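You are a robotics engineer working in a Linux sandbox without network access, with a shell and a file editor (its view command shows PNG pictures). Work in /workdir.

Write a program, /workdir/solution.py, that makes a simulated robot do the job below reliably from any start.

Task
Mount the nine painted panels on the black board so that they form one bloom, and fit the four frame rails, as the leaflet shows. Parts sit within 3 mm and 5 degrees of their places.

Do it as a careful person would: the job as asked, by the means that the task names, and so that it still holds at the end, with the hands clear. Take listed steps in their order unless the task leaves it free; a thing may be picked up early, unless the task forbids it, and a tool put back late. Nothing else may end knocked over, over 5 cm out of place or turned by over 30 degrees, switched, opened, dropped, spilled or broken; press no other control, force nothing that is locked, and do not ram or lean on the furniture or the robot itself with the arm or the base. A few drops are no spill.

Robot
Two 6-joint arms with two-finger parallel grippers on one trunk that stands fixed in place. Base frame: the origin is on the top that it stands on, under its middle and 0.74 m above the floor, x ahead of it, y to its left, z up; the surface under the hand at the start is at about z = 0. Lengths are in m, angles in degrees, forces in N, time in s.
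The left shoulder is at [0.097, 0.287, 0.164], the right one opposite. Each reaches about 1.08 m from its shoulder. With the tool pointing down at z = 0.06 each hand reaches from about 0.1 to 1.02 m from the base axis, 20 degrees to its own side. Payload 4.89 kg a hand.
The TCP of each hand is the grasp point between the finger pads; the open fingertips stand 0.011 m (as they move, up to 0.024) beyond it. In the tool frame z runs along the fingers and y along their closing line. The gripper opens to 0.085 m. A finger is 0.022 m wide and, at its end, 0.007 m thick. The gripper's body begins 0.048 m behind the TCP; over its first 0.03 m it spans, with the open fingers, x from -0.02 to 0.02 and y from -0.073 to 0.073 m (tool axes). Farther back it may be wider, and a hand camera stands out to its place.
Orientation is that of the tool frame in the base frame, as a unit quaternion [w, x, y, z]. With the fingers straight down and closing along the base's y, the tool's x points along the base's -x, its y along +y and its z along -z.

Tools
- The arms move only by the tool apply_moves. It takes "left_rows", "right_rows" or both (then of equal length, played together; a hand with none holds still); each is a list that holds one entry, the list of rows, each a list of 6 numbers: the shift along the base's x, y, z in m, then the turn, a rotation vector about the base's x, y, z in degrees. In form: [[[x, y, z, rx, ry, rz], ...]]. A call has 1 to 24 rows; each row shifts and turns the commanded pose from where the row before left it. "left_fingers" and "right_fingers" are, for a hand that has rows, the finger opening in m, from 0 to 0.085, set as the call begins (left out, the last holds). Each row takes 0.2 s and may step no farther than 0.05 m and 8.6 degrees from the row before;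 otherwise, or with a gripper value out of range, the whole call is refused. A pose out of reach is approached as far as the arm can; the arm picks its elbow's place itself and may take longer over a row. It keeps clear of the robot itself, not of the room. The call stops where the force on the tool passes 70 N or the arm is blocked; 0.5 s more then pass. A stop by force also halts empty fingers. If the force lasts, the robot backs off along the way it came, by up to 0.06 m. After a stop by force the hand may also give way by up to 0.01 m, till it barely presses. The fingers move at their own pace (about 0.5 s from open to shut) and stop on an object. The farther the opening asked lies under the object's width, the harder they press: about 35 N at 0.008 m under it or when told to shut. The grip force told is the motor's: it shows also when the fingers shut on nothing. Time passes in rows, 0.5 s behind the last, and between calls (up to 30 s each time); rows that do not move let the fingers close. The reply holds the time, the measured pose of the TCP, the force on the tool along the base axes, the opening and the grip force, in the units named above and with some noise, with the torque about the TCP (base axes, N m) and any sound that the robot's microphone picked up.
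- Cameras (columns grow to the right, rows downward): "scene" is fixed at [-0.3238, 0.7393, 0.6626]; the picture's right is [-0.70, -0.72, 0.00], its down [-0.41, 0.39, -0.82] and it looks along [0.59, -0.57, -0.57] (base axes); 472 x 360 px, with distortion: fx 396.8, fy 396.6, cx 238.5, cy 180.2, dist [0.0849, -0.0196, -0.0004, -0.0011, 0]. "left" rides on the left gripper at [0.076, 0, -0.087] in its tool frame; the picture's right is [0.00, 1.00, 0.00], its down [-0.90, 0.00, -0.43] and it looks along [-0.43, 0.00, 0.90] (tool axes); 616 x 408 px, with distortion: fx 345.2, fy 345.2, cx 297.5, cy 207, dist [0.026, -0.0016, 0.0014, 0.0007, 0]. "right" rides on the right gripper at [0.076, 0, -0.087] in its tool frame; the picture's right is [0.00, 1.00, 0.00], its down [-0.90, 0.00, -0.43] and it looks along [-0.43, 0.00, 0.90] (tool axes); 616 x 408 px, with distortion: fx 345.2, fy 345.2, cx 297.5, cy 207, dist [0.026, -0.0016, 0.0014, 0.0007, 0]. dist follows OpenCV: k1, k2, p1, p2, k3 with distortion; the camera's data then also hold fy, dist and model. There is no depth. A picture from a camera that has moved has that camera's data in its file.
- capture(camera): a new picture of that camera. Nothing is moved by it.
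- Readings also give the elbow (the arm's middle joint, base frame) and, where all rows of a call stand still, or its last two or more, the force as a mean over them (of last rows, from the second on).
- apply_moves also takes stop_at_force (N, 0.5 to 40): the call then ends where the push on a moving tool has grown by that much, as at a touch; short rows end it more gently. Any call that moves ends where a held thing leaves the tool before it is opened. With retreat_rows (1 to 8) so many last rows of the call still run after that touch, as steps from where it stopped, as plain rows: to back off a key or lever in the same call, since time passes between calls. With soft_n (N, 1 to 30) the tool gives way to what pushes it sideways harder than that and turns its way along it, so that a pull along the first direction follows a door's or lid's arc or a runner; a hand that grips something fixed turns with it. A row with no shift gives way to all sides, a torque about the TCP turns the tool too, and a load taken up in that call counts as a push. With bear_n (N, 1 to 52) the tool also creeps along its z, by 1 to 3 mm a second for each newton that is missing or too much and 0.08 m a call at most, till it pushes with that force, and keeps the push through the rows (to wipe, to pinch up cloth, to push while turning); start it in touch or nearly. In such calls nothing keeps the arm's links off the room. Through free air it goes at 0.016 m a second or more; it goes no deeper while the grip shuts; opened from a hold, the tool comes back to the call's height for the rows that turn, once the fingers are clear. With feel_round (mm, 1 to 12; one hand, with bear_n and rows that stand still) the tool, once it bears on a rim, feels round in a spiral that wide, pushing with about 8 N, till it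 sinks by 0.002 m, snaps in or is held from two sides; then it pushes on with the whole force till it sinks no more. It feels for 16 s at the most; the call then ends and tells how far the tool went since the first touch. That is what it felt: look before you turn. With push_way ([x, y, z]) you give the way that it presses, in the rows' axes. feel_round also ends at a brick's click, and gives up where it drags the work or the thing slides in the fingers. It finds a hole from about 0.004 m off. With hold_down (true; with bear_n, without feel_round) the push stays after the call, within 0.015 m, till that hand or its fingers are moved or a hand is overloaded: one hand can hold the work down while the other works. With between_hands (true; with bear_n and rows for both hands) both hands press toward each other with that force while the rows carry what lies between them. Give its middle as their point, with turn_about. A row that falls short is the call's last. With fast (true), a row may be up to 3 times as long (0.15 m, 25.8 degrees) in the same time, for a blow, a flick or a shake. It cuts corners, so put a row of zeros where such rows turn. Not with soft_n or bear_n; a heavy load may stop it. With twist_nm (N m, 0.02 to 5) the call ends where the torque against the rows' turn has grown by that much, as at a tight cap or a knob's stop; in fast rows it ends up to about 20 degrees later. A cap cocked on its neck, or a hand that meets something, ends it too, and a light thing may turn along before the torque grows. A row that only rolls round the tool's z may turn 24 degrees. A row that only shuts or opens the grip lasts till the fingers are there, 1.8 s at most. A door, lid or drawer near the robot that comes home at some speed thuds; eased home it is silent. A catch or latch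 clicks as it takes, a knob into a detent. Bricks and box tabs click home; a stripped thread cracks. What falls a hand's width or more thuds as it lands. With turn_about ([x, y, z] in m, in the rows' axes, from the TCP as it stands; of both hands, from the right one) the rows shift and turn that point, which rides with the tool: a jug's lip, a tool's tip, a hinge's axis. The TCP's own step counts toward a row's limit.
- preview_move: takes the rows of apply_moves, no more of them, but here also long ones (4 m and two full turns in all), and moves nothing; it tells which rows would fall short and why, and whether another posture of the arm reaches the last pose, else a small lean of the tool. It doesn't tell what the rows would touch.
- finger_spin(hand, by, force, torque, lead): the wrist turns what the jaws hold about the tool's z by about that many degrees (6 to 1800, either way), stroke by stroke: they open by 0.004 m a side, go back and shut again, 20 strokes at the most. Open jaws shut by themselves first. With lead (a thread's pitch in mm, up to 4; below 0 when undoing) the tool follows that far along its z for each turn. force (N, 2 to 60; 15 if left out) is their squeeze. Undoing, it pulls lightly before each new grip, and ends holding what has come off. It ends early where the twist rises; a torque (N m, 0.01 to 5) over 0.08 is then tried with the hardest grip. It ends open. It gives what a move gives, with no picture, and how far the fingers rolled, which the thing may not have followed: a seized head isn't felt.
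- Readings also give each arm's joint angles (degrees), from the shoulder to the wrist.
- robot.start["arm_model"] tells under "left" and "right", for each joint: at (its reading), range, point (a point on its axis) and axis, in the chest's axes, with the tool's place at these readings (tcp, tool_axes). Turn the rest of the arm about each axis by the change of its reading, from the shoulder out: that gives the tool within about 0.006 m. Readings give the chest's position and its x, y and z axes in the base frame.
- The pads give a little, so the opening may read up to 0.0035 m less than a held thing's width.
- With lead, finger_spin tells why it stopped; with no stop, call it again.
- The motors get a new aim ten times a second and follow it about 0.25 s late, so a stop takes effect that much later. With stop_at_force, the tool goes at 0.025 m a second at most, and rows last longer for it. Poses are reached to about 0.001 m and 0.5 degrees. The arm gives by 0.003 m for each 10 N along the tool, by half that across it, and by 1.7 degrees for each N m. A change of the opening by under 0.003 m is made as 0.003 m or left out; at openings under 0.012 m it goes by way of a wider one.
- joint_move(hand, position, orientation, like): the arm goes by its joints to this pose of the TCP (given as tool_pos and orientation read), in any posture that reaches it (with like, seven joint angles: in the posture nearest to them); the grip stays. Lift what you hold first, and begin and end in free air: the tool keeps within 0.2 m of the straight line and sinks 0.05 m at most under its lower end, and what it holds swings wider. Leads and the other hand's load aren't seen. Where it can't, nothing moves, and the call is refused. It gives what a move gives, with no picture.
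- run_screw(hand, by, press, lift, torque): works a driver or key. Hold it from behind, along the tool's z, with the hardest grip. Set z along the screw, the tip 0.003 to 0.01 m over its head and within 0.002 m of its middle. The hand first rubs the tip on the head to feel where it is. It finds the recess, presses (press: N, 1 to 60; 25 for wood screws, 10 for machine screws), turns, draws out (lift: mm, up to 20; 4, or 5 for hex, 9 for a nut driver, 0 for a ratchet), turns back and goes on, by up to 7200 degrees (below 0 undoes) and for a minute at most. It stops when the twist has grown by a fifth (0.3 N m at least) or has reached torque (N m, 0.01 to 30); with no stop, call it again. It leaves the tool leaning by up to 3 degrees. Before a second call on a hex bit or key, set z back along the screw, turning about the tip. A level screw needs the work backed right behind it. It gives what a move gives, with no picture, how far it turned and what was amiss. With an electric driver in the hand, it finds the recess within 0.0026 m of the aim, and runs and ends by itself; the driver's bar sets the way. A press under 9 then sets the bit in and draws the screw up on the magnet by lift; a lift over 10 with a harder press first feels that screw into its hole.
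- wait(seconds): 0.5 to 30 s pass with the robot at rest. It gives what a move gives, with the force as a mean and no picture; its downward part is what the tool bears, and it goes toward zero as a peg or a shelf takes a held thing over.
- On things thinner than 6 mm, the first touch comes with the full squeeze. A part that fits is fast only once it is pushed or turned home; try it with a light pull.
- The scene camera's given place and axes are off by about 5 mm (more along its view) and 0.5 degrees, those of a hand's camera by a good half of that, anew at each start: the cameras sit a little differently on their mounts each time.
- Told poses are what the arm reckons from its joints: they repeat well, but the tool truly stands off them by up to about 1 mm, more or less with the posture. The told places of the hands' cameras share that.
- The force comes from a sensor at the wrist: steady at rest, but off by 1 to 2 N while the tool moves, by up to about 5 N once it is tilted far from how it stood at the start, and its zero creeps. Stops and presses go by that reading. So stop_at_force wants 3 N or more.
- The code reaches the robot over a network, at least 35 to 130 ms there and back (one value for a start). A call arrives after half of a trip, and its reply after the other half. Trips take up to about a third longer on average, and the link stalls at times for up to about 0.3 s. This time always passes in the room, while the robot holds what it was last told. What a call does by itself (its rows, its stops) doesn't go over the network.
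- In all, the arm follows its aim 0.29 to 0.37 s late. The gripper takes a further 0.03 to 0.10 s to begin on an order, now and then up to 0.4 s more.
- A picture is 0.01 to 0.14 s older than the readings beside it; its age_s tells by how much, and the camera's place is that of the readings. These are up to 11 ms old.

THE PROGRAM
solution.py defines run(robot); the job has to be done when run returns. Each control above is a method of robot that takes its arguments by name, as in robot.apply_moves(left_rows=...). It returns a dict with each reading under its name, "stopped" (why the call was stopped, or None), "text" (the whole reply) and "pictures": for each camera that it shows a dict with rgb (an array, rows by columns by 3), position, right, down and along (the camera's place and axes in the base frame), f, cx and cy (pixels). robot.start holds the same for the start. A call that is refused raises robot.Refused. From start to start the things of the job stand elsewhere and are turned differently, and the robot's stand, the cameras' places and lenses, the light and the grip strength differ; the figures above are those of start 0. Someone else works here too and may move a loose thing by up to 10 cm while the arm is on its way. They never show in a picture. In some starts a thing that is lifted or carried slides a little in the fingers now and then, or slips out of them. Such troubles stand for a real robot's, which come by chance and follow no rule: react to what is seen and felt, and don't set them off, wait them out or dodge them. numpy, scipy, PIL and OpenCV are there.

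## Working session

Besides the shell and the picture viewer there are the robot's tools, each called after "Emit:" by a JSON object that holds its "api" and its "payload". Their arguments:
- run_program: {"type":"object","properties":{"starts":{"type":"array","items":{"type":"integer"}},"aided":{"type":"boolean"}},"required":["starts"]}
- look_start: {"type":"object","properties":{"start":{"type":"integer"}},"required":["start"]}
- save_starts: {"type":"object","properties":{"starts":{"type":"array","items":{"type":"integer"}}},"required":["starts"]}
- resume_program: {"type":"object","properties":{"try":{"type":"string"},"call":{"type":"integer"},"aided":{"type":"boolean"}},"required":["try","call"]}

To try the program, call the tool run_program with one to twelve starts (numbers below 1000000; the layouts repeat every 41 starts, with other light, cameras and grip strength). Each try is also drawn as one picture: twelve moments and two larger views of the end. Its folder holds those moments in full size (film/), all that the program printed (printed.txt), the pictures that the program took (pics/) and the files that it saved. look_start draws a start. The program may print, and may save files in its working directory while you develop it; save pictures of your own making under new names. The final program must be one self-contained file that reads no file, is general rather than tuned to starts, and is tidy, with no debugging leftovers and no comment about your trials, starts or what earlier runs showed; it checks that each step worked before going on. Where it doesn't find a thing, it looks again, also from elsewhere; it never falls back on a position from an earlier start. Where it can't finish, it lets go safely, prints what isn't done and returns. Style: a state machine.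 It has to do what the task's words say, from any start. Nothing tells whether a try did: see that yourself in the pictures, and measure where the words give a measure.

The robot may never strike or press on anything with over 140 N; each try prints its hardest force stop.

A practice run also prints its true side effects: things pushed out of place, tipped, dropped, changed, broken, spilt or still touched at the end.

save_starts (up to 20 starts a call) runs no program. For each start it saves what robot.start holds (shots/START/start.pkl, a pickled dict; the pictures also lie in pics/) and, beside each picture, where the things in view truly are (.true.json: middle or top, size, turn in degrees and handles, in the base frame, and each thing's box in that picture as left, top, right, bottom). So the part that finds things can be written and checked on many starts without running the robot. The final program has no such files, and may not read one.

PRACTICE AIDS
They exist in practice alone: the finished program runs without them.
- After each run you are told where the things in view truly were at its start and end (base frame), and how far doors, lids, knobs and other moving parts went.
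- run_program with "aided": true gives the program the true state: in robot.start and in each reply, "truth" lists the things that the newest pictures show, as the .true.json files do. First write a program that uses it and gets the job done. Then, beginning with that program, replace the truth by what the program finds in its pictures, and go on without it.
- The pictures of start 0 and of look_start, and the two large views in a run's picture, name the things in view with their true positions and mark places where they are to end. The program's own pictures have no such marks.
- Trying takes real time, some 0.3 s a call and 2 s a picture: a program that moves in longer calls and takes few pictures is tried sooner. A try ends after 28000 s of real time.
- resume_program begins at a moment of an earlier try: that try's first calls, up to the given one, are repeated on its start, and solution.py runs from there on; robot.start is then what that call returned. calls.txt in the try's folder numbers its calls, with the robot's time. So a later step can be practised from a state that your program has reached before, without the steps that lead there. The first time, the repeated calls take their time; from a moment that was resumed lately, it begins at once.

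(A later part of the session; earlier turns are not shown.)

```bash
cd /workdir; cat src/c_vision.py
```

```text
# ---------------------------------------------------------------- vision

def sample(image, pixels):
    """Image values at pixel positions of any shape; zero outside."""
    flat = np.asarray(pixels, np.float32).reshape(-1, 2)
    padded = np.pad(flat, ((0, -len(flat) % 1024 if len(flat) else 1024), (0, 0))).reshape(-1, 1024, 2)
    values = cv2.remap(image, padded, None, cv2.INTER_LINEAR)
    return values.reshape((-1,) + image.shape[2:])[:len(flat)].reshape(pixels.shape[:-1] + image.shape[2:])


def colour_features(rgb):
    """Log brightness and two axes of chromaticity, scaled so that one is a clear difference."""
    rgb = np.asarray(rgb, np.float32)
    red, green, blue = np.moveaxis(rgb, -1, 0)
    total = red + green + blue + 45
    return np.stack([np.log(total) / 0.3, (red - green) / total / 0.07,
                     (red + green - 2 * blue) / total / 0.13], -1).astype(np.float32)


def finger_solids(opening):
    """Pads and links of the fingers in the tool frame, as the hand camera sees them."""
    tip, inner = tip_reach(opening), opening / 2
    solids = []
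    for side in (-1, 1):
        slab = lambda x, ys, z: grid((-x, x), side * np.array(ys), (z,))
        solids += [Solid.around(np.vstack([slab(0.011, (inner, inner + 0.007), z) for z in (tip, tip - 0.0375)])),
                   Solid.around(np.vstack([slab(0.008, (inner + 0.007, inner + 0.0135), tip - 0.006),
                                           slab(0.008, (inner, inner + 0.016), tip - 0.04)])),
                   Solid.around(np.vstack([slab(0.015, (inner, inner + 0.014), tip - 0.037),
                                           slab(0.015, (inner + 0.02, inner + 0.034), tip - 0.044),
                                           slab(0.02, (0.008 + inner / 4, 0.07), -0.055)]))]
    return solids


class View:
    """One picture of a hand camera, undistorted, with the layers that the fitting reads."""

    def __init__(self, picture, arm, links=np.zeros((0, 2, 3)), link_radii=np.zeros(0)):
        self.arm = arm
        self.links, self.link_radii = links, link_radii
        self.tool, self.opening = arm.pose, arm.opening
        self.lens = np.array([[picture["f"], 0, picture["cx"]], [0, picture["fy"], picture["cy"]], [0, 0, 1]])
        raw = np.asarray(picture["rgb"], np.float32)
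        maps = cv2.initUndistortRectifyMap(self.lens, np.array(picture["dist"], float), None, self.lens,
                                           raw.shape[1::-1], cv2.CV_32FC1)
        self.rgb = cv2.remap(raw, *maps, cv2.INTER_CUBIC, borderMode=cv2.BORDER_REPLICATE).clip(0, 255)
        self.balance = np.ones(3, np.float32)
        self.clear = self.finger_mask()
        self.layers = {}

    @property
    def frame(self):
        return self.tool @ self.arm.mount

    def project(self, points, frames=np.eye(4)):
        """Pixels of points that are given in one frame, or in each of a stack of frames."""
        matrices = (self.lens @ (inverse(self.frame) @ frames)[..., :3, :]).astype(np.float32)
        rays = np.float32(points) @ np.swapaxes(matrices[..., :3], -1, -2) + matrices[..., None, :, 3]
        return rays[..., :2] / np.maximum(rays[..., 2:], 1e-3)

    def finger_mask(self):
        """One where the picture shows the scene, zero on the fingers and the border."""
        mask = np.zeros(self.rgb.shape[:2], np.float32)
        mask[3:-3, 3:-3] = 1
        for solid in finger_solids(self.opening):
            outline = cv2.convexHull(self.project(solid.corners, self.tool)).round().astype(np.int32)
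            cv2.fillConvexPoly(mask, outline, 0)
            cv2.polylines(mask, [outline], True, 0, 7 if self.arm.board is not None else 25)
        return mask

    def cover(self, solid):
        """Lets what shows of this solid count next to nothing, since parts may lie under it."""
        if apply(inverse(self.frame), solid.corners)[:, 2].min() > 0.02:
            outline = cv2.convexHull(self.project(solid.corners)).round().astype(np.int32)
            self.clear = np.minimum(self.clear, cv2.fillConvexPoly(np.ones_like(self.clear), outline, 0.02))

    def table_colour(self):
        """Median colour of the bare table, or None where too little of it shows."""
        pixels = cv2.blur(self.rgb, (5, 5))[self.clear > 0][::7]
        features, table = colour_features(pixels), colour_features(TABLE_RGB)
        chosen = (norm(features[:, 1:] - table[1:]) < 1.0) & (np.abs(features[:, 0] - table[0]) < 2.0)
        if chosen.mean() < 0.15:
            return None
        middle = np.median(features[chosen], 0)
        return np.median(pixels[chosen & (norm((features - middle) * [0.5, 2, 2]) < 1)], 0)

    def layer(self, kind, blur):
        """Colour features, or strength and doubled direction of edges, blurred by about so many pixels."""
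        level = int(np.clip(round(2 * np.log2(max(blur, 0.1))), -1, 8))
        if (kind, level) not in self.layers:
            sigma = 2 ** (level / 2)
            rgb = self.rgb * self.balance
            if kind == "colour":
                result = colour_features(cv2.GaussianBlur(rgb, (0, 0), sigma))
            else:
                soft = np.sqrt(cv2.GaussianBlur(rgb, (0, 0), 0.8) + 10)
                dx, dy = (cv2.Sobel(soft, cv2.CV_32F, *order) / 8 for order in ((1, 0), (0, 1)))
                xx, yy, xy = dot(dx, dx), dot(dy, dy), dot(dx, dy)
                result = np.dstack([xx - yy, 2 * xy]) / (xx + yy + 0.25 ** 2)[..., None]
                result = cv2.GaussianBlur(result, (0, 0), sigma) * np.float32(np.hypot(1, sigma / 1.3))
            self.layers[kind, level] = result
        return self.layers[kind, level]

    def pixels_per_metre(self, point):
        return self.lens[0, 0] / norm(point - self.frame[:3, 3])

    def sees(self, points, solids=()):
        """Which points, given in the base frame, lie in the picture and are not hidden."""
        eye = self.frame[:3, 3]
        seen = sample(self.clear, self.project(points)) > 0.99
        seen[seen] = in_sight(np.broadcast_to(eye, points[seen].shape), points[seen], self.links, self.link_radii)
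        for solid in solids:
            seen[seen] = ~solid.hides(points[seen], eye)
        return seen


def in_sight(eyes, points, links, radii):
    """Which lines of sight pass all the robot's links."""
    return (segment_distances(np.stack([eyes, points], 1), links) > radii).all(1)


def eyes_in(view, frames):
    """The camera's place in each of a stack of frames."""
    return np.einsum("nji,nj->ni", frames[:, :3, :3], view.frame[:3, 3] - frames[:, :3, 3])


def facing(eyes, points, normals):
    return eyes @ normals.T > dot(points, normals)


def edge_weights(model, eyes):
    first, second = (facing(eyes, model.edge_points, model.edge_normals[:, i]) for i in (0, 1))
    return (first ^ second) + model.crease_weight * (first & second)


def unhidden(view, model, frame, others):
    """Which skin points and edge points no solid hides, be it the model's own or another."""
    solids = [solid.at(frame) for solid in model.solids] + list(others)
    eye = view.frame[:3, 3]
    result = []
    for points in (apply(frame, model.skin_points), apply(frame, model.edge_points)):
        hidden = [solid.hides(points, eye) for solid in solids]
        result.append(np.flatnonzero(~np.any(hidden, 0)))
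    return result


def colour_match(view, model, frames, blur, chosen):
    """For each pose: likeness of the colours, correlation of the pattern, and the share in view."""
    points = model.skin_points[chosen]
    pixels = view.project(points, frames)
    squareness = np.clip(dot(unit(eyes_in(view, frames)[:, None] - points), model.skin_normals[chosen]) / 0.3, 0, 1)
    weights = sample(view.clear, pixels)
    shown = dot(weights > 0.01, squareness) / np.maximum(squareness.sum(1), 0.08 * len(points))
    weights = weights * squareness
    weights = (weights / (weights.sum(1, keepdims=True) + 1e-6))[..., None].astype(np.float32)
    scale = view.pixels_per_metre(frames[:, :3, 3].mean(0))
    seen = sample(view.layer("colour", blur * scale), pixels)
    wanted = model.skin_colours[np.abs(PAINT_BLURS - np.hypot(blur, 1 / scale)).argmin(), chosen]
    misfit = seen - wanted
    mean = lambda shares, values: (np.swapaxes(shares, 1, 2) @ values) / (shares.sum(1, keepdims=True) + 1e-6)
    allowed = np.float32([2.0, 0.3, 0.3]) + np.float32([0, 0.12, 0.12]) * np.abs(wanted.mean(0))
    misfit -= np.clip(mean(weights / (1 + np.maximum(misfit[..., :1], 0) ** 2), misfit), -allowed, allowed)
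    glint = np.clip(misfit[..., :1] - 0.5, 0, 1) * (dot(misfit[..., 1:], wanted[:, 1:]) < 0)[..., None]
    closeness = 1 / (1 + dot(misfit, misfit) / model.mottle ** 2)[..., None]
    likeness = mean(weights * (1 - 0.7 * glint), closeness)[:, 0, 0]
    if not model.patterned:
        return likeness, likeness, shown
    trust = weights * np.sqrt(closeness) * (1 - 0.95 * glint)
    seen, wanted = seen - mean(trust, seen), wanted - mean(trust, wanted)
    products = [dot(trust[..., 0], dot(a, b)) for a, b in ((seen, wanted), (seen, seen), (wanted, wanted))]
    return likeness, products[0] / np.sqrt((products[1] + 0.01) * (products[2] + 0.01)), shown


def edge_match(view, model, frames, blur, chosen):
    """For each pose: how well edges in the picture run along the model's, from -1 to about 1."""
    points = model.edge_points[chosen]
    pixels = view.project(points, frames)
    ways = unit(view.project(points + 0.002 * model.edge_ways[chosen], frames) - pixels)
    weights = sample(view.clear, pixels) * edge_weights(model, eyes_in(view, frames))[:, chosen]
    seen = sample(view.layer("edge", blur * view.pixels_per_metre(frames[:, :3, 3].mean(0))), pixels)
    agreement = seen[..., 0] * (ways[..., 1] ** 2 - ways[..., 0] ** 2) - seen[..., 1] * 2 * ways[..., 0] * ways[..., 1]
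    return dot(weights, np.minimum(agreement, 1)) / (weights.sum(1) + 2)


def match(view, model, frames, blur, chosen, least_shown=0.6):
    """Score, up to about one, of each pose of the model in the picture."""
    likeness, pattern, shown = colour_match(view, model, frames, blur, chosen[0])
    edges = edge_match(view, model, frames, blur, chosen[1])
    return (0.35 * likeness + 0.3 * pattern + 0.35 * edges) * np.minimum(1, shown / least_shown)


def thinned(indices, count):
    return np.random.default_rng(0).permutation(indices)[:count]


def nudged(frame, steps):
    """The pose moved by steps of (shift, turn), in its own axes."""
    return frame @ pose(steps[..., :3], steps[..., 3:])


def refine(view, model, frame, leeway, others=(), least_shown=0.6, blurs=(0.003, 0.0016, 0.0008), tries=100):
    """Best pose near a guess, by sampling ever closer round it; leeway is per axis of the model."""
    random = np.random.default_rng(0)
    leeway = np.array(leeway, float)
    middle, scatter = np.zeros(6), np.diag(leeway ** 2)
    for blur in blurs:
        chosen = [thinned(indices, 140) for indices in unhidden(view, model, nudged(frame, middle), others)]
        if min(map(len, chosen)) < 8:
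            return frame, 0.0
        scatter += np.diag(np.minimum(leeway, blur * np.r_[1, 1, 1, np.full(3, 50 / norm(model.half))]) ** 2) / 4
        for _ in range(4):
            steps = random.multivariate_normal(middle, scatter, tries, method="eigh")
            steps[0] = middle
            scores = match(view, model, nudged(frame, steps), blur, chosen, least_shown)
            order = np.argsort(0.004 * dot(steps, steps / (leeway ** 2 + 1e-12)) - scores)[:tries // 6]
            offsets = steps[order] - middle
            scatter = 0.25 * scatter + 0.75 * offsets.T @ offsets / len(order)
            middle = steps[order[:tries // 10]].mean(0)
    frame = nudged(frame, middle)
    return frame, float(match(view, model, frame[None], blurs[-1], chosen, least_shown)[0])


def measure_edges(view, model, frame, reach, others=()):
    """Edges in the picture within reach (pixels) of the model's: model points, pixels, normals, weights."""
    chosen = unhidden(view, model, frame, others)[1]
    weights = edge_weights(model, eyes_in(view, frame[None]))[0, chosen]
    points = model.edge_points[chosen]
    pixels = view.project(points, frame)
    ways = unit(view.project(points + 0.002 * model.edge_ways[chosen], frame) - pixels)
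    normals = ways[:, ::-1] * [1, -1]
    offsets = np.arange(-reach - 1, reach + 1.01, 0.25)
    spots = (pixels[:, None, None] + offsets[:, None, None] * normals[:, None, None]
             + np.arange(-2, 3)[:, None] * ways[:, None, None])
    profiles = sample(view.rgb, spots).mean(2)
    slopes = norm(profiles[:, 6:] - profiles[:, :-6])
    offsets = offsets[3:-3]
    best = (slopes * np.exp(-0.5 * (offsets / reach) ** 2))[:, 1:-1].argmax(1) + 1
    near = np.abs(np.arange(len(offsets)) - best[:, None]) <= 5
    strength = (slopes * near).max(1)
    peak = np.maximum(slopes - 0.6 * strength[:, None], 0) * near + 1e-9
    found = peak @ offsets / peak.sum(1)
    good = (weights > 0) & (strength > 7) & (np.abs(found) < reach - 0.4)
    good &= sample(view.clear, spots[:, ::4, 2]).min(1) > 0.99
    weights = weights * np.minimum(1, strength / 30)
    return points[good], (pixels + found[:, None] * normals)[good], normals[good], weights[good]


def edge_misfit(view, camera, frame, edges):
    """Weighted distances, in pixels, from the model's edges to the measured ones."""
    points, pixels, normals, weights = edges
    rays = apply(inverse(camera) @ frame, points) @ view.lens.T
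    return weights * dot(rays[:, :2] / rays[:, 2:] - pixels, normals)


def solve_robustly(misfit, leeway):
    """Parameters that minimise a misfit in pixels with outliers, each held loosely to zero."""
    def terms(values):
        errors = misfit(values * leeway)
        return np.r_[np.sign(errors) * np.sqrt(np.log1p((errors / 0.5) ** 2)), values]
    return least_squares(terms, np.zeros(len(leeway)), method="lm", max_nfev=25 * len(leeway)).x * leeway


def polish(view, model, frame, leeway, others=()):
    """The pose made exact on the edges of the picture."""
    steps = np.zeros(6)
    for reach in (3.0, 2.0):
        edges = measure_edges(view, model, nudged(frame, steps), reach, others)
        steps = solve_robustly(lambda s: edge_misfit(view, view.frame, nudged(frame, s), edges), np.array(leeway))
    return nudged(frame, steps)


def search(view, model, places, turns=None, keep=3, least_shown=0.6):
    """Likely upright poses of the model, best first, with its origin at any of the places."""
    if turns is None:
        turns = np.arange(0, model.turn_range, model.turn_step)
    everything = np.arange(len(model.skin_points)), np.arange(len(model.edge_points))
    turned = pose(turn=turns[:, None] * UP)
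    frames = np.tile(turned, (len(places), 1, 1))
    frames[:, :3, 3] = np.repeat(places, len(turns), 0)
    if not len(frames):
        return []
    likeness, _, shown = colour_match(view, model, frames, 0.003, thinned(everything[0], 14))
    frames = frames[np.argsort(-likeness * np.minimum(1, shown / least_shown))[:2500]]
    scores = match(view, model, frames, 0.003, [thinned(indices, 70) for indices in everything], least_shown)
    return best_apart(model, frames, scores, keep, 0.6 * model.half[:2].min() + 0.008)


def best_apart(model, frames, scores, keep, apart):
    """So many of the best poses, no two of them alike."""
    corners, found = np.diag(model.half * [1, 1, 0]), []
    while len(found) < keep and scores.max() > 0.3:
        found.append(frames[scores.argmax()])
        scores = np.where(norm(apply(frames, corners) - apply(found[-1], corners)).max(1) < apart, 0, scores)
    return found


def slide_along(view, model, frame, others, least_shown):
    """The pose of a long thing, shifted along its length to where its ends fit best."""
    steps = np.outer(np.arange(-0.06, 0.06, 0.0015), np.eye(6)[0])
    chosen = unhidden(view, model, frame, others)
    if min(map(len, chosen)) < 8:
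        return frame
    return nudged(frame, steps[match(view, model, nudged(frame, steps), 0.0012, chosen, least_shown).argmax()])


def with_ends(view, model, frame, score, others, telling=min):
    """The score of a long thing's fit, as far as its ends bear it out; an end that is hidden doesn't count."""
    chosen, axis = unhidden(view, model, frame, others)[1], model.half[:2].argmax()
    nearby = nudged(frame, np.outer(np.linspace(-0.002, 0.002, 9), np.eye(6)[axis]))
    scores = []
    for side in (-1, 1):
        at_end = side * model.edge_points[:, axis] > model.half[axis] - 1.3 * RAIL_LAP
        end = chosen[at_end[chosen]]
        if len(end) > at_end.sum() / 4:
            in_picture = view.sees(apply(frame, model.edge_points[end])).mean() > 0.9
            scores.append(in_picture * edge_match(view, model, nearby, 0.0008, end).max())
    return min(score, (score + telling(scores, default=0.0) + 0.1) / 2)


def laid_flat(view, model, frame):
    """The pose flat on the table that looks most like this one in the picture."""
    eye, top = view.frame[:3, 3], apply(frame, model.half * UP)[0]
    x, y, _ = eye + (top - eye) * (eye[2] - 2 * model.half[2]) / (eye[2] - top[2])
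    return flat_pose(x, y, model.half[2], yaw_of(frame))


def edge_evidence(view, model, frame, others=()):
    """Length, in pixels, of the model's edges that the picture bears out, less a share of those it doesn't."""
    shown = unhidden(view, model, frame, others)[1]
    shown = shown[sample(view.clear, view.project(model.edge_points[shown], frame)) > 0.99]
    spans = lambda points: edge_spans(view, model, frame, points)
    points, pixels, _, weights = measure_edges(view, model, frame, 2.5, others)
    hits = np.minimum(1, 2 * weights) * np.exp(-(norm(pixels - view.project(points, frame)) / 1.2) ** 2)
    expected = edge_weights(model, eyes_in(view, frame[None]))[0, shown] ** 2
    return hits @ spans(points) - 0.35 * expected @ spans(model.edge_points[shown])


def edge_spans(view, model, frame, points):
    """The length in the picture for which each of these edge points stands."""
    distances = norm(points[:, None] - model.edge_points)
    ways = model.edge_ways[distances.argmin(1)]
    steps = np.where((distances > 1e-6) & (np.abs(ways @ model.edge_ways.T) > 0.8), distances, 1).min(1)
    return norm(view.project(points + np.minimum(steps, 0.006)[:, None] * ways, frame) - view.project(points, frame))


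def find_in_hand(view, model, first, last):
    """A held part's pose in the tool frame, and its score. It may have slid and swung between the pads."""
    view = copy.copy(view)
    view.clear = np.pad(np.ones_like(view.clear[3:-3, 3:-3]), 3)        # the fingers hide nothing between them
    closing = np.abs(first[1, :3]).round()
    leeway = lambda slide, swing: np.r_[np.where(closing, 0.001, slide), np.where(closing, swing, 0.5)]
    ahead, down, swing = grid(np.arange(-0.024, 0.025, 0.003), np.arange(-0.003, 0.013, 0.003), range(-36, 37, 4)).T
    pads = np.array([0, 0, tip_reach(view.opening) - 0.008])
    frames = view.tool @ pose(np.c_[ahead, 0 * ahead, down] + pads, np.outer(swing, (0, 1, 0))) @ pose(-pads) @ first
    ends = grid((-model.half[0], model.half[0]), (0,), model.half[2:])
    frames = frames[sample(view.clear, view.project(ends, frames)).max(1) > 0]
    chosen = [thinned(np.arange(len(points)), 140) for points in (model.skin_points, model.edge_points)]
    guesses = []
    if len(frames):
        guesses += best_apart(model, frames, match(view, model, frames, 0.0016, chosen, 0.35), 3, 0.008)
        guesses += best_apart(model, frames, edge_match(view, model, frames, 0.0012, chosen[1]), 4, 0.006)

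    def fit(guess, room, bonus):
        frame, score = refine(view, model, guess, room, least_shown=0.35, blurs=(0.0012, 0.0006))
        frame = polish(view, model, frame, room / 2)
        return edge_evidence(view, model, frame) + 300 * score + bonus, frame, score

    fits = [fit(view.tool @ last, leeway(0.0012, 1.5), 60), fit(view.tool @ last, leeway(0.004, 4), 30)]
    fits += [fit(guess, leeway(0.002, 3), 0) for guess in guesses]
    _, frame, score = max(fits, key=lambda each: each[0])
    return inverse(view.tool) @ frame, score
```

```bash
cd /workdir; cat src/d_arm.py src/f_motion.py
```

```text
# ---------------------------------------------------------------- the arms

POINTING_DOWN = pose(turn=(0, 180, 0))
CAMERA_MOUNT = pose((0.076, 0, -0.087)) @ pose(turn=(0, -25.5, 0)) @ pose(turn=(0, 0, 90))
MAX_OPENING = 0.085
UPPER_ARM, FOREARM, WRIST_LINK, TOOL_LENGTH, SIDE_OFFSET = 0.425, 0.392, 0.1, 0.242, 0.134
JOINT_LOW = np.array([-165, -90, 12, -60, 15, -170])
JOINT_HIGH = np.array([165, 107, 161, 265, 165, 170])
# Capsules: base, shoulder, upper arm, elbow, forearm, two wrist links, gripper, knuckles, camera, fingers.
LINK_RADII = np.array([0.095, 0.09, 0.047, 0.064, 0.052, 0.044, 0.07, 0.044, 0.022, 0.016, 0.014])
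FIRST_HAND_LINK = 5
ARMS_APART = 0.02                   # what the robot keeps between its arms
PATH_STEP, PATH_TURN = 0.01, 1.85   # between the poses of a planned path; a row covers up to four
POST = np.array([[[0, 0, 0], [0, 0, 0.07]], [[-0.07, 0, 0.09], [0.04, 0, 0.09]], [[0, 0, 0.1], [-0.19, 0, 0.7]]])
POST_RADII = np.array([0.045, 0.02, 0.03])
POST_SOLID = Solid.around(np.vstack([circle(0.057, z, 16) for z in (0, 0.11)]))
BASE_SOLID = Solid.around(np.vstack([circle(0.109, z, 16) for z in (0.03, 0.2)]))       # what the first joint sweeps


def tip_reach(opening):
    """How far the fingertips stand beyond the TCP; they swing out as they close."""
    return np.sqrt(0.05715 ** 2 - (opening / 2 - 0.0052) ** 2) - 0.0325


def hand_balls(opening):
    """The fingers, knuckles, body and camera as balls in the tool frame: middles and radii."""
    tip, inner = tip_reach(opening), opening / 2
    groups = [(grid((-0.0075, 0, 0.0075), (-inner - 0.0035, inner + 0.0035), (tip - 0.0035, tip - 0.011)), 0.0036),
              (grid((-0.004, 0.004), (-inner - 0.0097, inner + 0.0097), (tip - 0.0098, tip - 0.016)), 0.0038),
              (grid((-0.005, 0.005), (-inner - 0.0075, inner + 0.0075), (tip - 0.022, tip - 0.032)), 0.007),
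              (grid((0,), (-inner - 0.012, inner + 0.012), (tip - 0.046,)), 0.014),
              (grid((0,), (-0.035 - inner * 0.45, 0, 0.035 + inner * 0.45), (-0.05, -0.075)), 0.021),
              (grid((0,), (0,), (-0.1, -0.14, -0.18)), 0.045),
              (grid((-0.05,), (0,), (-0.11,)), 0.025),
              (grid((0.08,), (0,), (-0.095,)), 0.024)]
    return np.vstack([g for g, _ in groups]), np.concatenate([np.full(len(g), r) for g, r in groups])


class Arm:
    """One arm: its kinematics, its state as last read, and what the calibration found."""

    def __init__(self, name, start):
        self.name = name
        self.side = 1 if name == "left" else -1
        self.shoulder = np.array(start["arm_model"][name]["point"][0]) + start["chest position"]
        self.base = BASE_SOLID.at(pose(self.shoulder * [1, 1, 0]))
        self.read(start)
        self.mount = inverse(self.pose) @ camera_pose(start["pictures"][name])      # refined by calibration
        self.board = None               # the board's pose as this arm measures it
        self.balance = np.ones(3)       # the camera's white balance

    def read(self, reply):
        self.pose = pose(reply[self.name + "_tool_pos"])
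        self.pose[:3, :3] = Rotation.from_quat(np.roll(reply[self.name + "_orientation"], -1)).as_matrix()
        self.opening = reply[self.name + "_width"]
        self.force = np.array(reply[self.name + "_contact_force"])
        self.torque = np.array(reply[self.name + "_ft_torque"])

    def wrist_frame(self, places, fingers):
        """Heading of the arm's plane, its two level axes, and the direction of the wrist link."""
        reach = places - TOOL_LENGTH * fingers - self.shoulder
        radius = np.maximum(norm(reach[:, :2]), SIDE_OFFSET + 1e-6)
        heading = np.arctan2(reach[:, 1], reach[:, 0]) + self.side * np.arcsin(SIDE_OFFSET / radius)
        outward = np.c_[np.cos(heading), np.sin(heading), np.zeros(len(heading))]
        across = np.cross(UP, outward)
        return heading, outward, across, unit(np.cross(fingers, across))

    def solve(self, tools, opening=MAX_OPENING):
        """Joint angles and link capsules for a stack of tool poses."""
        places, closing, fingers = tools[:, :3, 3], tools[:, :3, 1], tools[:, :3, 2]
        heading, outward, across, link = self.wrist_frame(places, fingers)
        wrist = places - TOOL_LENGTH * fingers
        hinge = wrist - WRIST_LINK * link
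        out, up = dot(hinge - self.shoulder, outward), hinge[:, 2] - self.shoulder[2]
        bend = np.arccos(np.clip((out ** 2 + up ** 2 - UPPER_ARM ** 2 - FOREARM ** 2)
                                 / (2 * UPPER_ARM * FOREARM), -1, 1))
        lift = np.arctan2(out, up) - np.arctan2(FOREARM * np.sin(bend), UPPER_ARM + FOREARM * np.cos(bend))
        ahead = -tools[:, :3, 0]
        joints = np.degrees(np.c_[-self.side * heading, lift, bend,
                                  lift + bend + np.arctan2(link[:, 2], dot(link, outward)),
                                  np.arccos(np.clip(-self.side * dot(fingers, across), -1, 1)),
                                  self.side * np.arctan2(dot(ahead, np.cross(link, fingers)), dot(ahead, link))])
        shoulder = np.broadcast_to(self.shoulder, places.shape)
        elbow = shoulder + UPPER_ARM * (np.sin(lift)[:, None] * outward + np.cos(lift)[:, None] * UP)
        inward = -self.side * across
        knuckles, camera = places - 0.06 * fingers, (tools @ CAMERA_MOUNT)[:, :3, 3]
        ends = [(shoulder * [1, 1, 0], shoulder), (shoulder, shoulder + 0.142 * inward),
                (shoulder + 0.138 * inward, elbow + 0.138 * inward), (elbow, elbow + 0.138 * inward),
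                (elbow, hinge - SIDE_OFFSET * inward), (hinge - SIDE_OFFSET * inward, hinge),
                (hinge + 0.008 * link, wrist), (wrist - 0.024 * fingers, places - 0.08 * fingers),
                (knuckles - 0.05 * closing, knuckles + 0.05 * closing), (camera, camera),
                (places - opening / 2 * closing, places + opening / 2 * closing)]
        return joints, np.array(ends).transpose(2, 0, 1, 3)

    def links(self, tool=None):
        return self.solve((self.pose if tool is None else tool)[None])[1][0]

    def room(self, tools, other_links=None, opening=MAX_OPENING):
        """For each tool pose, the gap to the robot itself; -1 where a joint is out of range."""
        joints, links = self.solve(tools, opening)
        hand = slice(FIRST_HAND_LINK, None)
        pairs = [(hand, links[:, :3], LINK_RADII[:3]), (slice(1, None), POST, POST_RADII)]
        if other_links is not None:
            pairs.append((slice(1, None), other_links, LINK_RADII + ARMS_APART))
        gaps = [(segment_distances(links[:, mine], theirs) - LINK_RADII[mine, None] - radii).min((1, 2))
                for mine, theirs, radii in pairs]
        in_range = ((joints > JOINT_LOW) & (joints < JOINT_HIGH)).all(1)
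        return np.where(in_range, np.min(gaps, 0), -1.0)

    def gap_to(self, tools, other_links):
        """For each tool pose, the gap to the other arm."""
        gaps = segment_distances(self.solve(tools)[1], other_links) - LINK_RADII[:, None] - LINK_RADII
        return gaps.min((1, 2))

    def clearance(self, tools, solids, opening, load=None):
        """For each tool pose, the gap from the hand, wrist and load (points in the tool frame) to the solids."""
        middles, radii = hand_balls(opening)
        if load is not None:
            middles, radii = np.vstack([middles, load]), np.r_[radii, np.zeros(len(load))]
        wrist = self.solve(tools)[1][:, 4:8].reshape(len(tools), -1, 3)
        points = np.concatenate([apply(tools, middles), wrist], 1)
        radii = np.r_[radii, np.full(wrist.shape[1], 0.058)]
        gaps = np.full(len(tools), 1.0)
        low, high = points.min((0, 1)) - 0.1, points.max((0, 1)) + 0.1
        for solid in solids:
            if (solid.corners.max(0) > low).all() and (solid.corners.min(0) < high).all():
                gaps = np.minimum(gaps, (solid.distance(points) - radii).min(1))
        return gaps

    def leg(self, start, end, curved=False):
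        """Tool poses along a line, or an arc round the base; the wrist rolls within its range."""
        rolls = self.solve(np.array([start, end]))[0][:, 5]
        offsets = np.array([start[:3, 3], end[:3, 3]]) - self.shoulder
        radii, bearings = norm(offsets[:, :2]), np.arctan2(offsets[:, 1], offsets[:, 0])

        def along(count):
            share = np.linspace(0, 1, count + 1)[:, None]
            blend = lambda a, b: a + share * (b - a)
            places = blend(*offsets)
            if curved:
                places[:, :2] = blend(*radii) * np.c_[np.cos(blend(*bearings)), np.sin(blend(*bearings))]
            places += self.shoulder
            fingers = unit(blend(start[:3, 2], end[:3, 2]))
            link = self.wrist_frame(places, fingers)[3]
            roll = np.radians(self.side * blend(*rolls))
            back = -(np.cos(roll) * link + np.sin(roll) * np.cross(link, fingers))
            tools = pose(places)
            tools[:, :3, :3] = np.stack([back, np.cross(fingers, back), fingers], -1)
            return tools

        rough = along(12)
        shifts, turns = gap_between(rough[:-1], rough[1:])
        return along(max(1, int(np.ceil(12 * max(shifts.max() / PATH_STEP, turns.max() / PATH_TURN)))))[1:]

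    def station(self, bearing, radius, height, roll=0.0):
        """Tool pose that points down at a place given round the arm's base; bearings count outward."""
        bearing = np.radians(self.side * bearing)
        place = self.shoulder * [1, 1, 0] + [radius * np.cos(bearing), radius * np.sin(bearing), height]
        heading = np.degrees(self.wrist_frame(place[None], -UP[None])[0][0])
        return flat_pose(*place, heading + roll) @ POINTING_DOWN


def line(start, end, step=PATH_STEP):
    """Tool poses along a straight line with the shortest turn."""
    shift, turn = end[:3, 3] - start[:3, 3], turn_between(start, end)
    count = max(1, int(np.ceil(max(norm(shift) / step, norm(turn) / (PATH_TURN + 0.2)))))
    share = np.arange(1, count + 1)[:, None] / count
    tools = pose(turn=share * turn) @ start
    tools[:, :3, 3] = start[:3, 3] + share * shift
    return tools


def rows_along(start, tools):
    before = np.concatenate([start[None], tools[:-1]])
    return np.c_[tools[:, :3, 3] - before[:, :3, 3], turn_between(before, tools)].tolist()


def camera_pose(picture):
    frame = pose(picture["position"])
    frame[:3, :3] = Rotation.from_matrix(np.c_[picture["right"], picture["down"], picture["along"]]).as_matrix()
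    return frame


# ---------------------------------------------------------------- moving and looking

PARK_BEARINGS = (5, 40, 75, 110)
ROOM, CLEARANCE = 0.004, 0.004          # to the robot itself, and to things, on the way


class Setback(Exception):
    """A step did not go as planned."""


def at_height(frame, height):
    return shifted(frame, (height - frame[2, 3]) * UP)


def plumb_legs(start, end):
    return [line(start, end)] if abs(end[2, 3] - start[2, 3]) > 0.001 else []


def viewpoints(target, distances, slants, yaws):
    """Tool poses from which the hand camera looks at the target, at a slant from straight down."""
    distance, slant, yaw = grid(distances, slants, yaws).T
    tools = pose(turn=yaw[:, None] * UP) @ pose(turn=np.outer(25.5 - slant, (0, 1, 0))) @ POINTING_DOWN
    cameras = tools @ CAMERA_MOUNT
    return shifted(tools, target - distance[:, None] * cameras[:, :3, 2] - cameras[:, :3, 3]), slant


class Hands:
    """Moves the arms clear of each other and of the scene, and takes their pictures."""

    def __init__(self, robot, arms, scene):
        self.robot, self.arms, self.scene = robot, arms, scene
        self.viewed = []                # the tool poses of the pictures since a part was last taken

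    def other(self, arm):
        return self.arms[arm is self.arms[0]]

    def parks(self, arm):
        return [arm.station(bearing, 0.29, 0.38) for bearing in PARK_BEARINGS]

    def read(self, reply):
        for arm in self.arms:
            arm.read(reply)

    def play(self, arm, rows, opening=None, **options):
        """Plays rows; tells why they were stopped, if they were."""
        if opening is not None:
            options[arm.name + "_fingers"] = float(np.clip(opening, 0, MAX_OPENING))
        for first in range(0, len(rows), 24):
            reply = self.robot.apply_moves(**{arm.name + "_rows": [rows[first:first + 24]]}, **options)
            self.read(reply)
            if reply["stopped"]:
                return reply["stopped"]
        return None

    def set_fingers(self, arm, opening):
        self.play(arm, [[0.0] * 6] * 4, opening)

    def rows_for(self, arm, legs, pace):
        """Rows along the legs of a path, with a pause at each corner and a rest at the end."""
        rows, start = [], arm.pose
        for leg in legs:
            leg = np.concatenate([line(a, b, PATH_STEP * 1.1) for a, b in zip([start, *leg], leg)])
            rows += rows_along(start, leg[::-pace][::-1]) + [[0.0] * 6]
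            start = leg[-1]
        return rows + [[0.0] * 6]

    def follow(self, arm, legs, opening=None, pace=4):
        """Goes along the legs. An arm that has been leaning on something ends a little off, and goes on."""
        stopped = self.play(arm, self.rows_for(arm, legs, pace), opening)
        shift, turn = gap_between(arm.pose, legs[-1][-1])
        if not stopped and (shift > 0.0015 or turn > 1) and shift < 0.02 and turn < 6:
            stopped = self.play(arm, self.rows_for(arm, [legs[-1][-1:]], pace))
            shift, turn = gap_between(arm.pose, legs[-1][-1])
        if stopped or shift > 0.004 or turn > 2:
            raise Setback(f"the {arm.name} arm did not get through: {stopped or 'out of reach'}")

    def move_straight(self, arm, target, opening=None):
        self.follow(arm, [line(arm.pose, target)], opening, 3)

    def feel_towards(self, arm, target, force, step=0.004):
        """Goes slowly in a line; tells whether something was met on the way."""
        return self.play(arm, rows_along(arm.pose, line(arm.pose, target, step)), stop_at_force=force) is not None

    def feel_round(self, arm):
        """Leans lightly on a part and feels round till it sinks into its seat."""
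        self.play(arm, [[0.0] * 6] * 3, bear_n=8, push_way=[0, 0, -1], feel_round=3)

    def in_reach(self, arm, legs):
        """The robot's own word on whether it can go along these legs."""
        share = 24 // len(legs)
        tools = np.concatenate([leg[::-int(np.ceil(len(leg) / share))][::-1] for leg in legs])
        reply = self.robot.preview_move(**{arm.name + "_rows": [rows_along(arm.pose, tools)]})
        return "every row is in reach" in reply["text"]

    def routes(self, arm, start, end):
        """Ways of going up or down, across, and up or down again, each as a list of legs."""
        low, high = sorted((start[2, 3], end[2, 3]))
        levels = np.array([0.09, 0.16, 0.24, 0.33, 0.42])
        between, above = levels[(levels > low + 0.02) & (levels < high - 0.02)], levels[levels > high + 0.01]
        heights = [high, *between[::-1], *([low] if high > low + 0.02 else []), *above]
        bearing = np.mean([np.degrees(np.arctan2(*(tool[:2, 3] - arm.shoulder[:2])[::-1])) for tool in (start, end)])
        roll = arm.solve(np.array([start, end]))[0][:, 5].mean()
        for detour, height in itertools.product((False, True), heights):
            first, last = at_height(start, height), at_height(end, height)
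            stops = [first, *([arm.station(arm.side * bearing, 0.42, height, arm.side * roll)] if detour else []), last]
            for curved in (False, True):
                across = [arm.leg(a, b, curved) for a, b in zip(stops, stops[1:])]
                yield plumb_legs(start, first) + across + plumb_legs(last, end)

    def clear_routes(self, arm, start, end, other_tool, opening, load=None):
        """The ways that are clear, or no tighter than their own ends are."""
        links, obstacles = self.other(arm).links(other_tool), self.scene.obstacles()
        ends = np.array([start, end])
        least_room = np.clip(arm.room(ends, links, opening).min() - 0.002, -0.03, ROOM)
        least_clearance = min(CLEARANCE, arm.clearance(ends, obstacles, opening, load).min() - 0.001)
        for legs in self.routes(arm, start, end):
            tools = np.concatenate(legs)
            if (arm.room(tools[::-2], links, opening).min() > least_room
                    and arm.clearance(tools, obstacles, opening, load).min() > least_clearance):
                yield legs

    def route(self, arm, start, end, other_tool, opening):
        return next(self.clear_routes(arm, start, end, other_tool, opening), None)

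    def go(self, arm, target, opening=None, load=None):
        """Takes a clear way to a pose, if there is one that the robot can go; tells whether there was."""
        ways = self.clear_routes(arm, arm.pose, target, self.other(arm).pose, max(arm.opening, opening or 0), load)
        for legs in itertools.islice(ways, 5):
            if self.in_reach(arm, legs):
                self.follow(arm, legs, opening, 4 if load is None else 3)
                return True
        return False

    def parks_for(self, arm, tools, opening):
        """Poses at which the other arm can stay or park, so that this one gets through the tool poses."""
        other = self.other(arm)
        stops = [arm.pose, *tools]
        parks = [other.pose] + self.parks(other)
        gaps = np.array([arm.gap_to(np.array(tools), other.links(park)).min() for park in parks])
        for park in (parks[index] for index in np.argsort(-np.minimum(gaps, 0.035).round(2), kind="stable")):
            if all(self.route(arm, a, b, park, opening) for a, b in zip(stops, stops[1:])):
                if park is other.pose or self.route(other, other.pose, park, arm.pose, other.opening):
                    yield park

    def has_way(self, arm, tools, opening):
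        return next(self.parks_for(arm, tools, opening), None) is not None

    def make_way(self, arm, tools, opening):
        other = self.other(arm)
        return any(park is other.pose or self.go(other, park) for park in self.parks_for(arm, tools, opening))

    def travel(self, arm, target, opening=None, load=None):
        if not self.go(arm, target, opening, load):
            self.make_way(arm, [target], max(arm.opening, opening or 0))
            if not self.go(arm, target, opening, load):
                raise Setback(f"no clear way for the {arm.name} arm")

    def park(self, arm):
        self.travel(arm, self.parks(arm)[0], MAX_OPENING)

    def look(self, arm):
        self.read(self.robot.wait(seconds=0.5))
        links = np.concatenate([arm.links()[:4], self.other(arm).links(), POST])
        radii = 0.8 * np.r_[LINK_RADII[:4], LINK_RADII, POST_RADII]
        view = View(self.robot.capture(camera=arm.name)["pictures"][arm.name], arm, links, radii)
        self.viewed.append(arm.pose)
        table = view.table_colour()
        if table is not None:
            arm.balance = TABLE_RGB / table
        view.balance = np.float32(arm.balance)
        return view

    def free_viewpoints(self, arm, target, distances, slants):
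        """Reachable tool poses with a clear sight of the target, and their slants."""
        tools, slants = viewpoints(target, distances, slants, np.arange(-180.0, 180, 30))
        eyes = (tools @ CAMERA_MOUNT)[:, :3, 3]
        sights = np.stack([eyes, np.broadcast_to(target, eyes.shape)], 1)[:, None]
        free = (segment_distances(sights, arm.solve(tools)[1][:, :4])[:, 0] > LINK_RADII[:4]).all(1)
        free &= (arm.room(tools) > 0.015) & (arm.clearance(tools, self.scene.obstacles(), MAX_OPENING) > 0.02)
        other = self.other(arm)
        free &= np.max([arm.gap_to(tools, other.links(park)) for park in self.parks(other)], 0) > 0.03
        for solid in self.scene.leaflet.solids():
            free &= ~solid.hides(eyes, target)
        return tools[free], slants[free]

    def go_and_look(self, options):
        """The picture from the first of the (arm, tool pose) options that can be reached."""
        for arm, tool in options[:8]:
            if self.make_way(arm, [tool], MAX_OPENING) and self.go(arm, tool, MAX_OPENING):
                return self.look(arm)
        return None

    def look_at(self, target, distance, lengthwise=None):
        """A picture of a place, if possible from elsewhere than the last ones. A long thing is seen from its side."""
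        options, earlier = [], np.array(self.viewed[-40:]).reshape(-1, 4, 4)
        slants = (0.0, 12.0, 25.5) if lengthwise is None else (25.5, 36.0)
        for arm in self.arms:
            for tool, slant in zip(*self.free_viewpoints(arm, target, distance * np.array([1, 1.2]), slants)):
                shift, turn = gap_between(arm.pose, tool)
                cost = slant / 25 + shift / 0.5 + turn / 200 + 4 * norm(tool[:3, 3] - target) / distance
                cost += 8 * (arm.board is None)
                if lengthwise is not None:
                    cost += 10 * (1 - abs(tool[:3, 1] @ lengthwise))
                if len(earlier):
                    shifts, turns = gap_between(earlier, tool)
                    cost += 3 * np.exp(-shifts / 0.08 - turns / 90).sum()
                options.append((cost, arm, tool))
        return self.go_and_look([option[1:] for option in sorted(options, key=lambda option: option[0])])

    def calibrate(self, arm):
        """Finds how the hand camera truly sits, and where the board is for this arm, from views of the board."""
        board = self.scene.board
        spots = apply(board.frame, grid((-0.04, 0.04), (-0.05, 0.05), (BOARD_TOP,)))
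        found = [self.free_viewpoints(arm, spot, (0.2, 0.27), (10.0, 25.5, 38.0)) for spot in spots]
        tools, slants = (np.concatenate(column) for column in zip(*found))
        measured = []
        for tool in in_touring_order(arm, varied(tools, np.abs(slants - 25.5) / 40, 6)):
            view = self.go_and_look([(arm, tool)])
            if view is not None:
                others = self.scene.solids(board)
                frame, score = refine(view, board.model, board.frame, leeway_for(board.model, 0.004, 0.001), others)
                if score > STILL_THERE:
                    frame = polish(view, board.model, frame, leeway_for(board.model, 0.002, 0.002), others)
                    measured.append((view, measure_edges(view, board.model, frame, 2.0, others)))
        if len(measured) < 3:
            return []

        def misfit(steps):
            frame = nudged(board.frame, steps[6:])
            return np.concatenate([edge_misfit(view, nudged(view.frame, steps[:6]), frame, edges)
                                   for view, edges in measured])

        steps = solve_robustly(misfit, np.array([0.003] * 3 + [0.35] * 3 + [0.005, 0.005, 0, 0, 0, 1]))
        arm.mount, arm.board = nudged(arm.mount, steps[:6]), nudged(board.frame, steps[6:])
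        self.scene.set_board(arm.board)
        return [view for view, _ in measured]


def varied(tools, costs, count):
    """So many of the poses, cheap and unlike one another in place and turn."""
    traits = np.c_[tools[:, :3, 3] / 0.08, tools[:, :3, 0]]
    chosen, novelty = [], np.full(len(tools), 9.0)
    for _ in range(min(count, len(tools))):
        chosen.append((novelty - costs).argmax())
        novelty = np.minimum(novelty, norm(traits - traits[chosen[-1]]))
    return tools[chosen]


def in_touring_order(arm, tools):
    return tools[np.argsort(arm.solve(tools)[0][:, 5])] if len(tools) else tools
```

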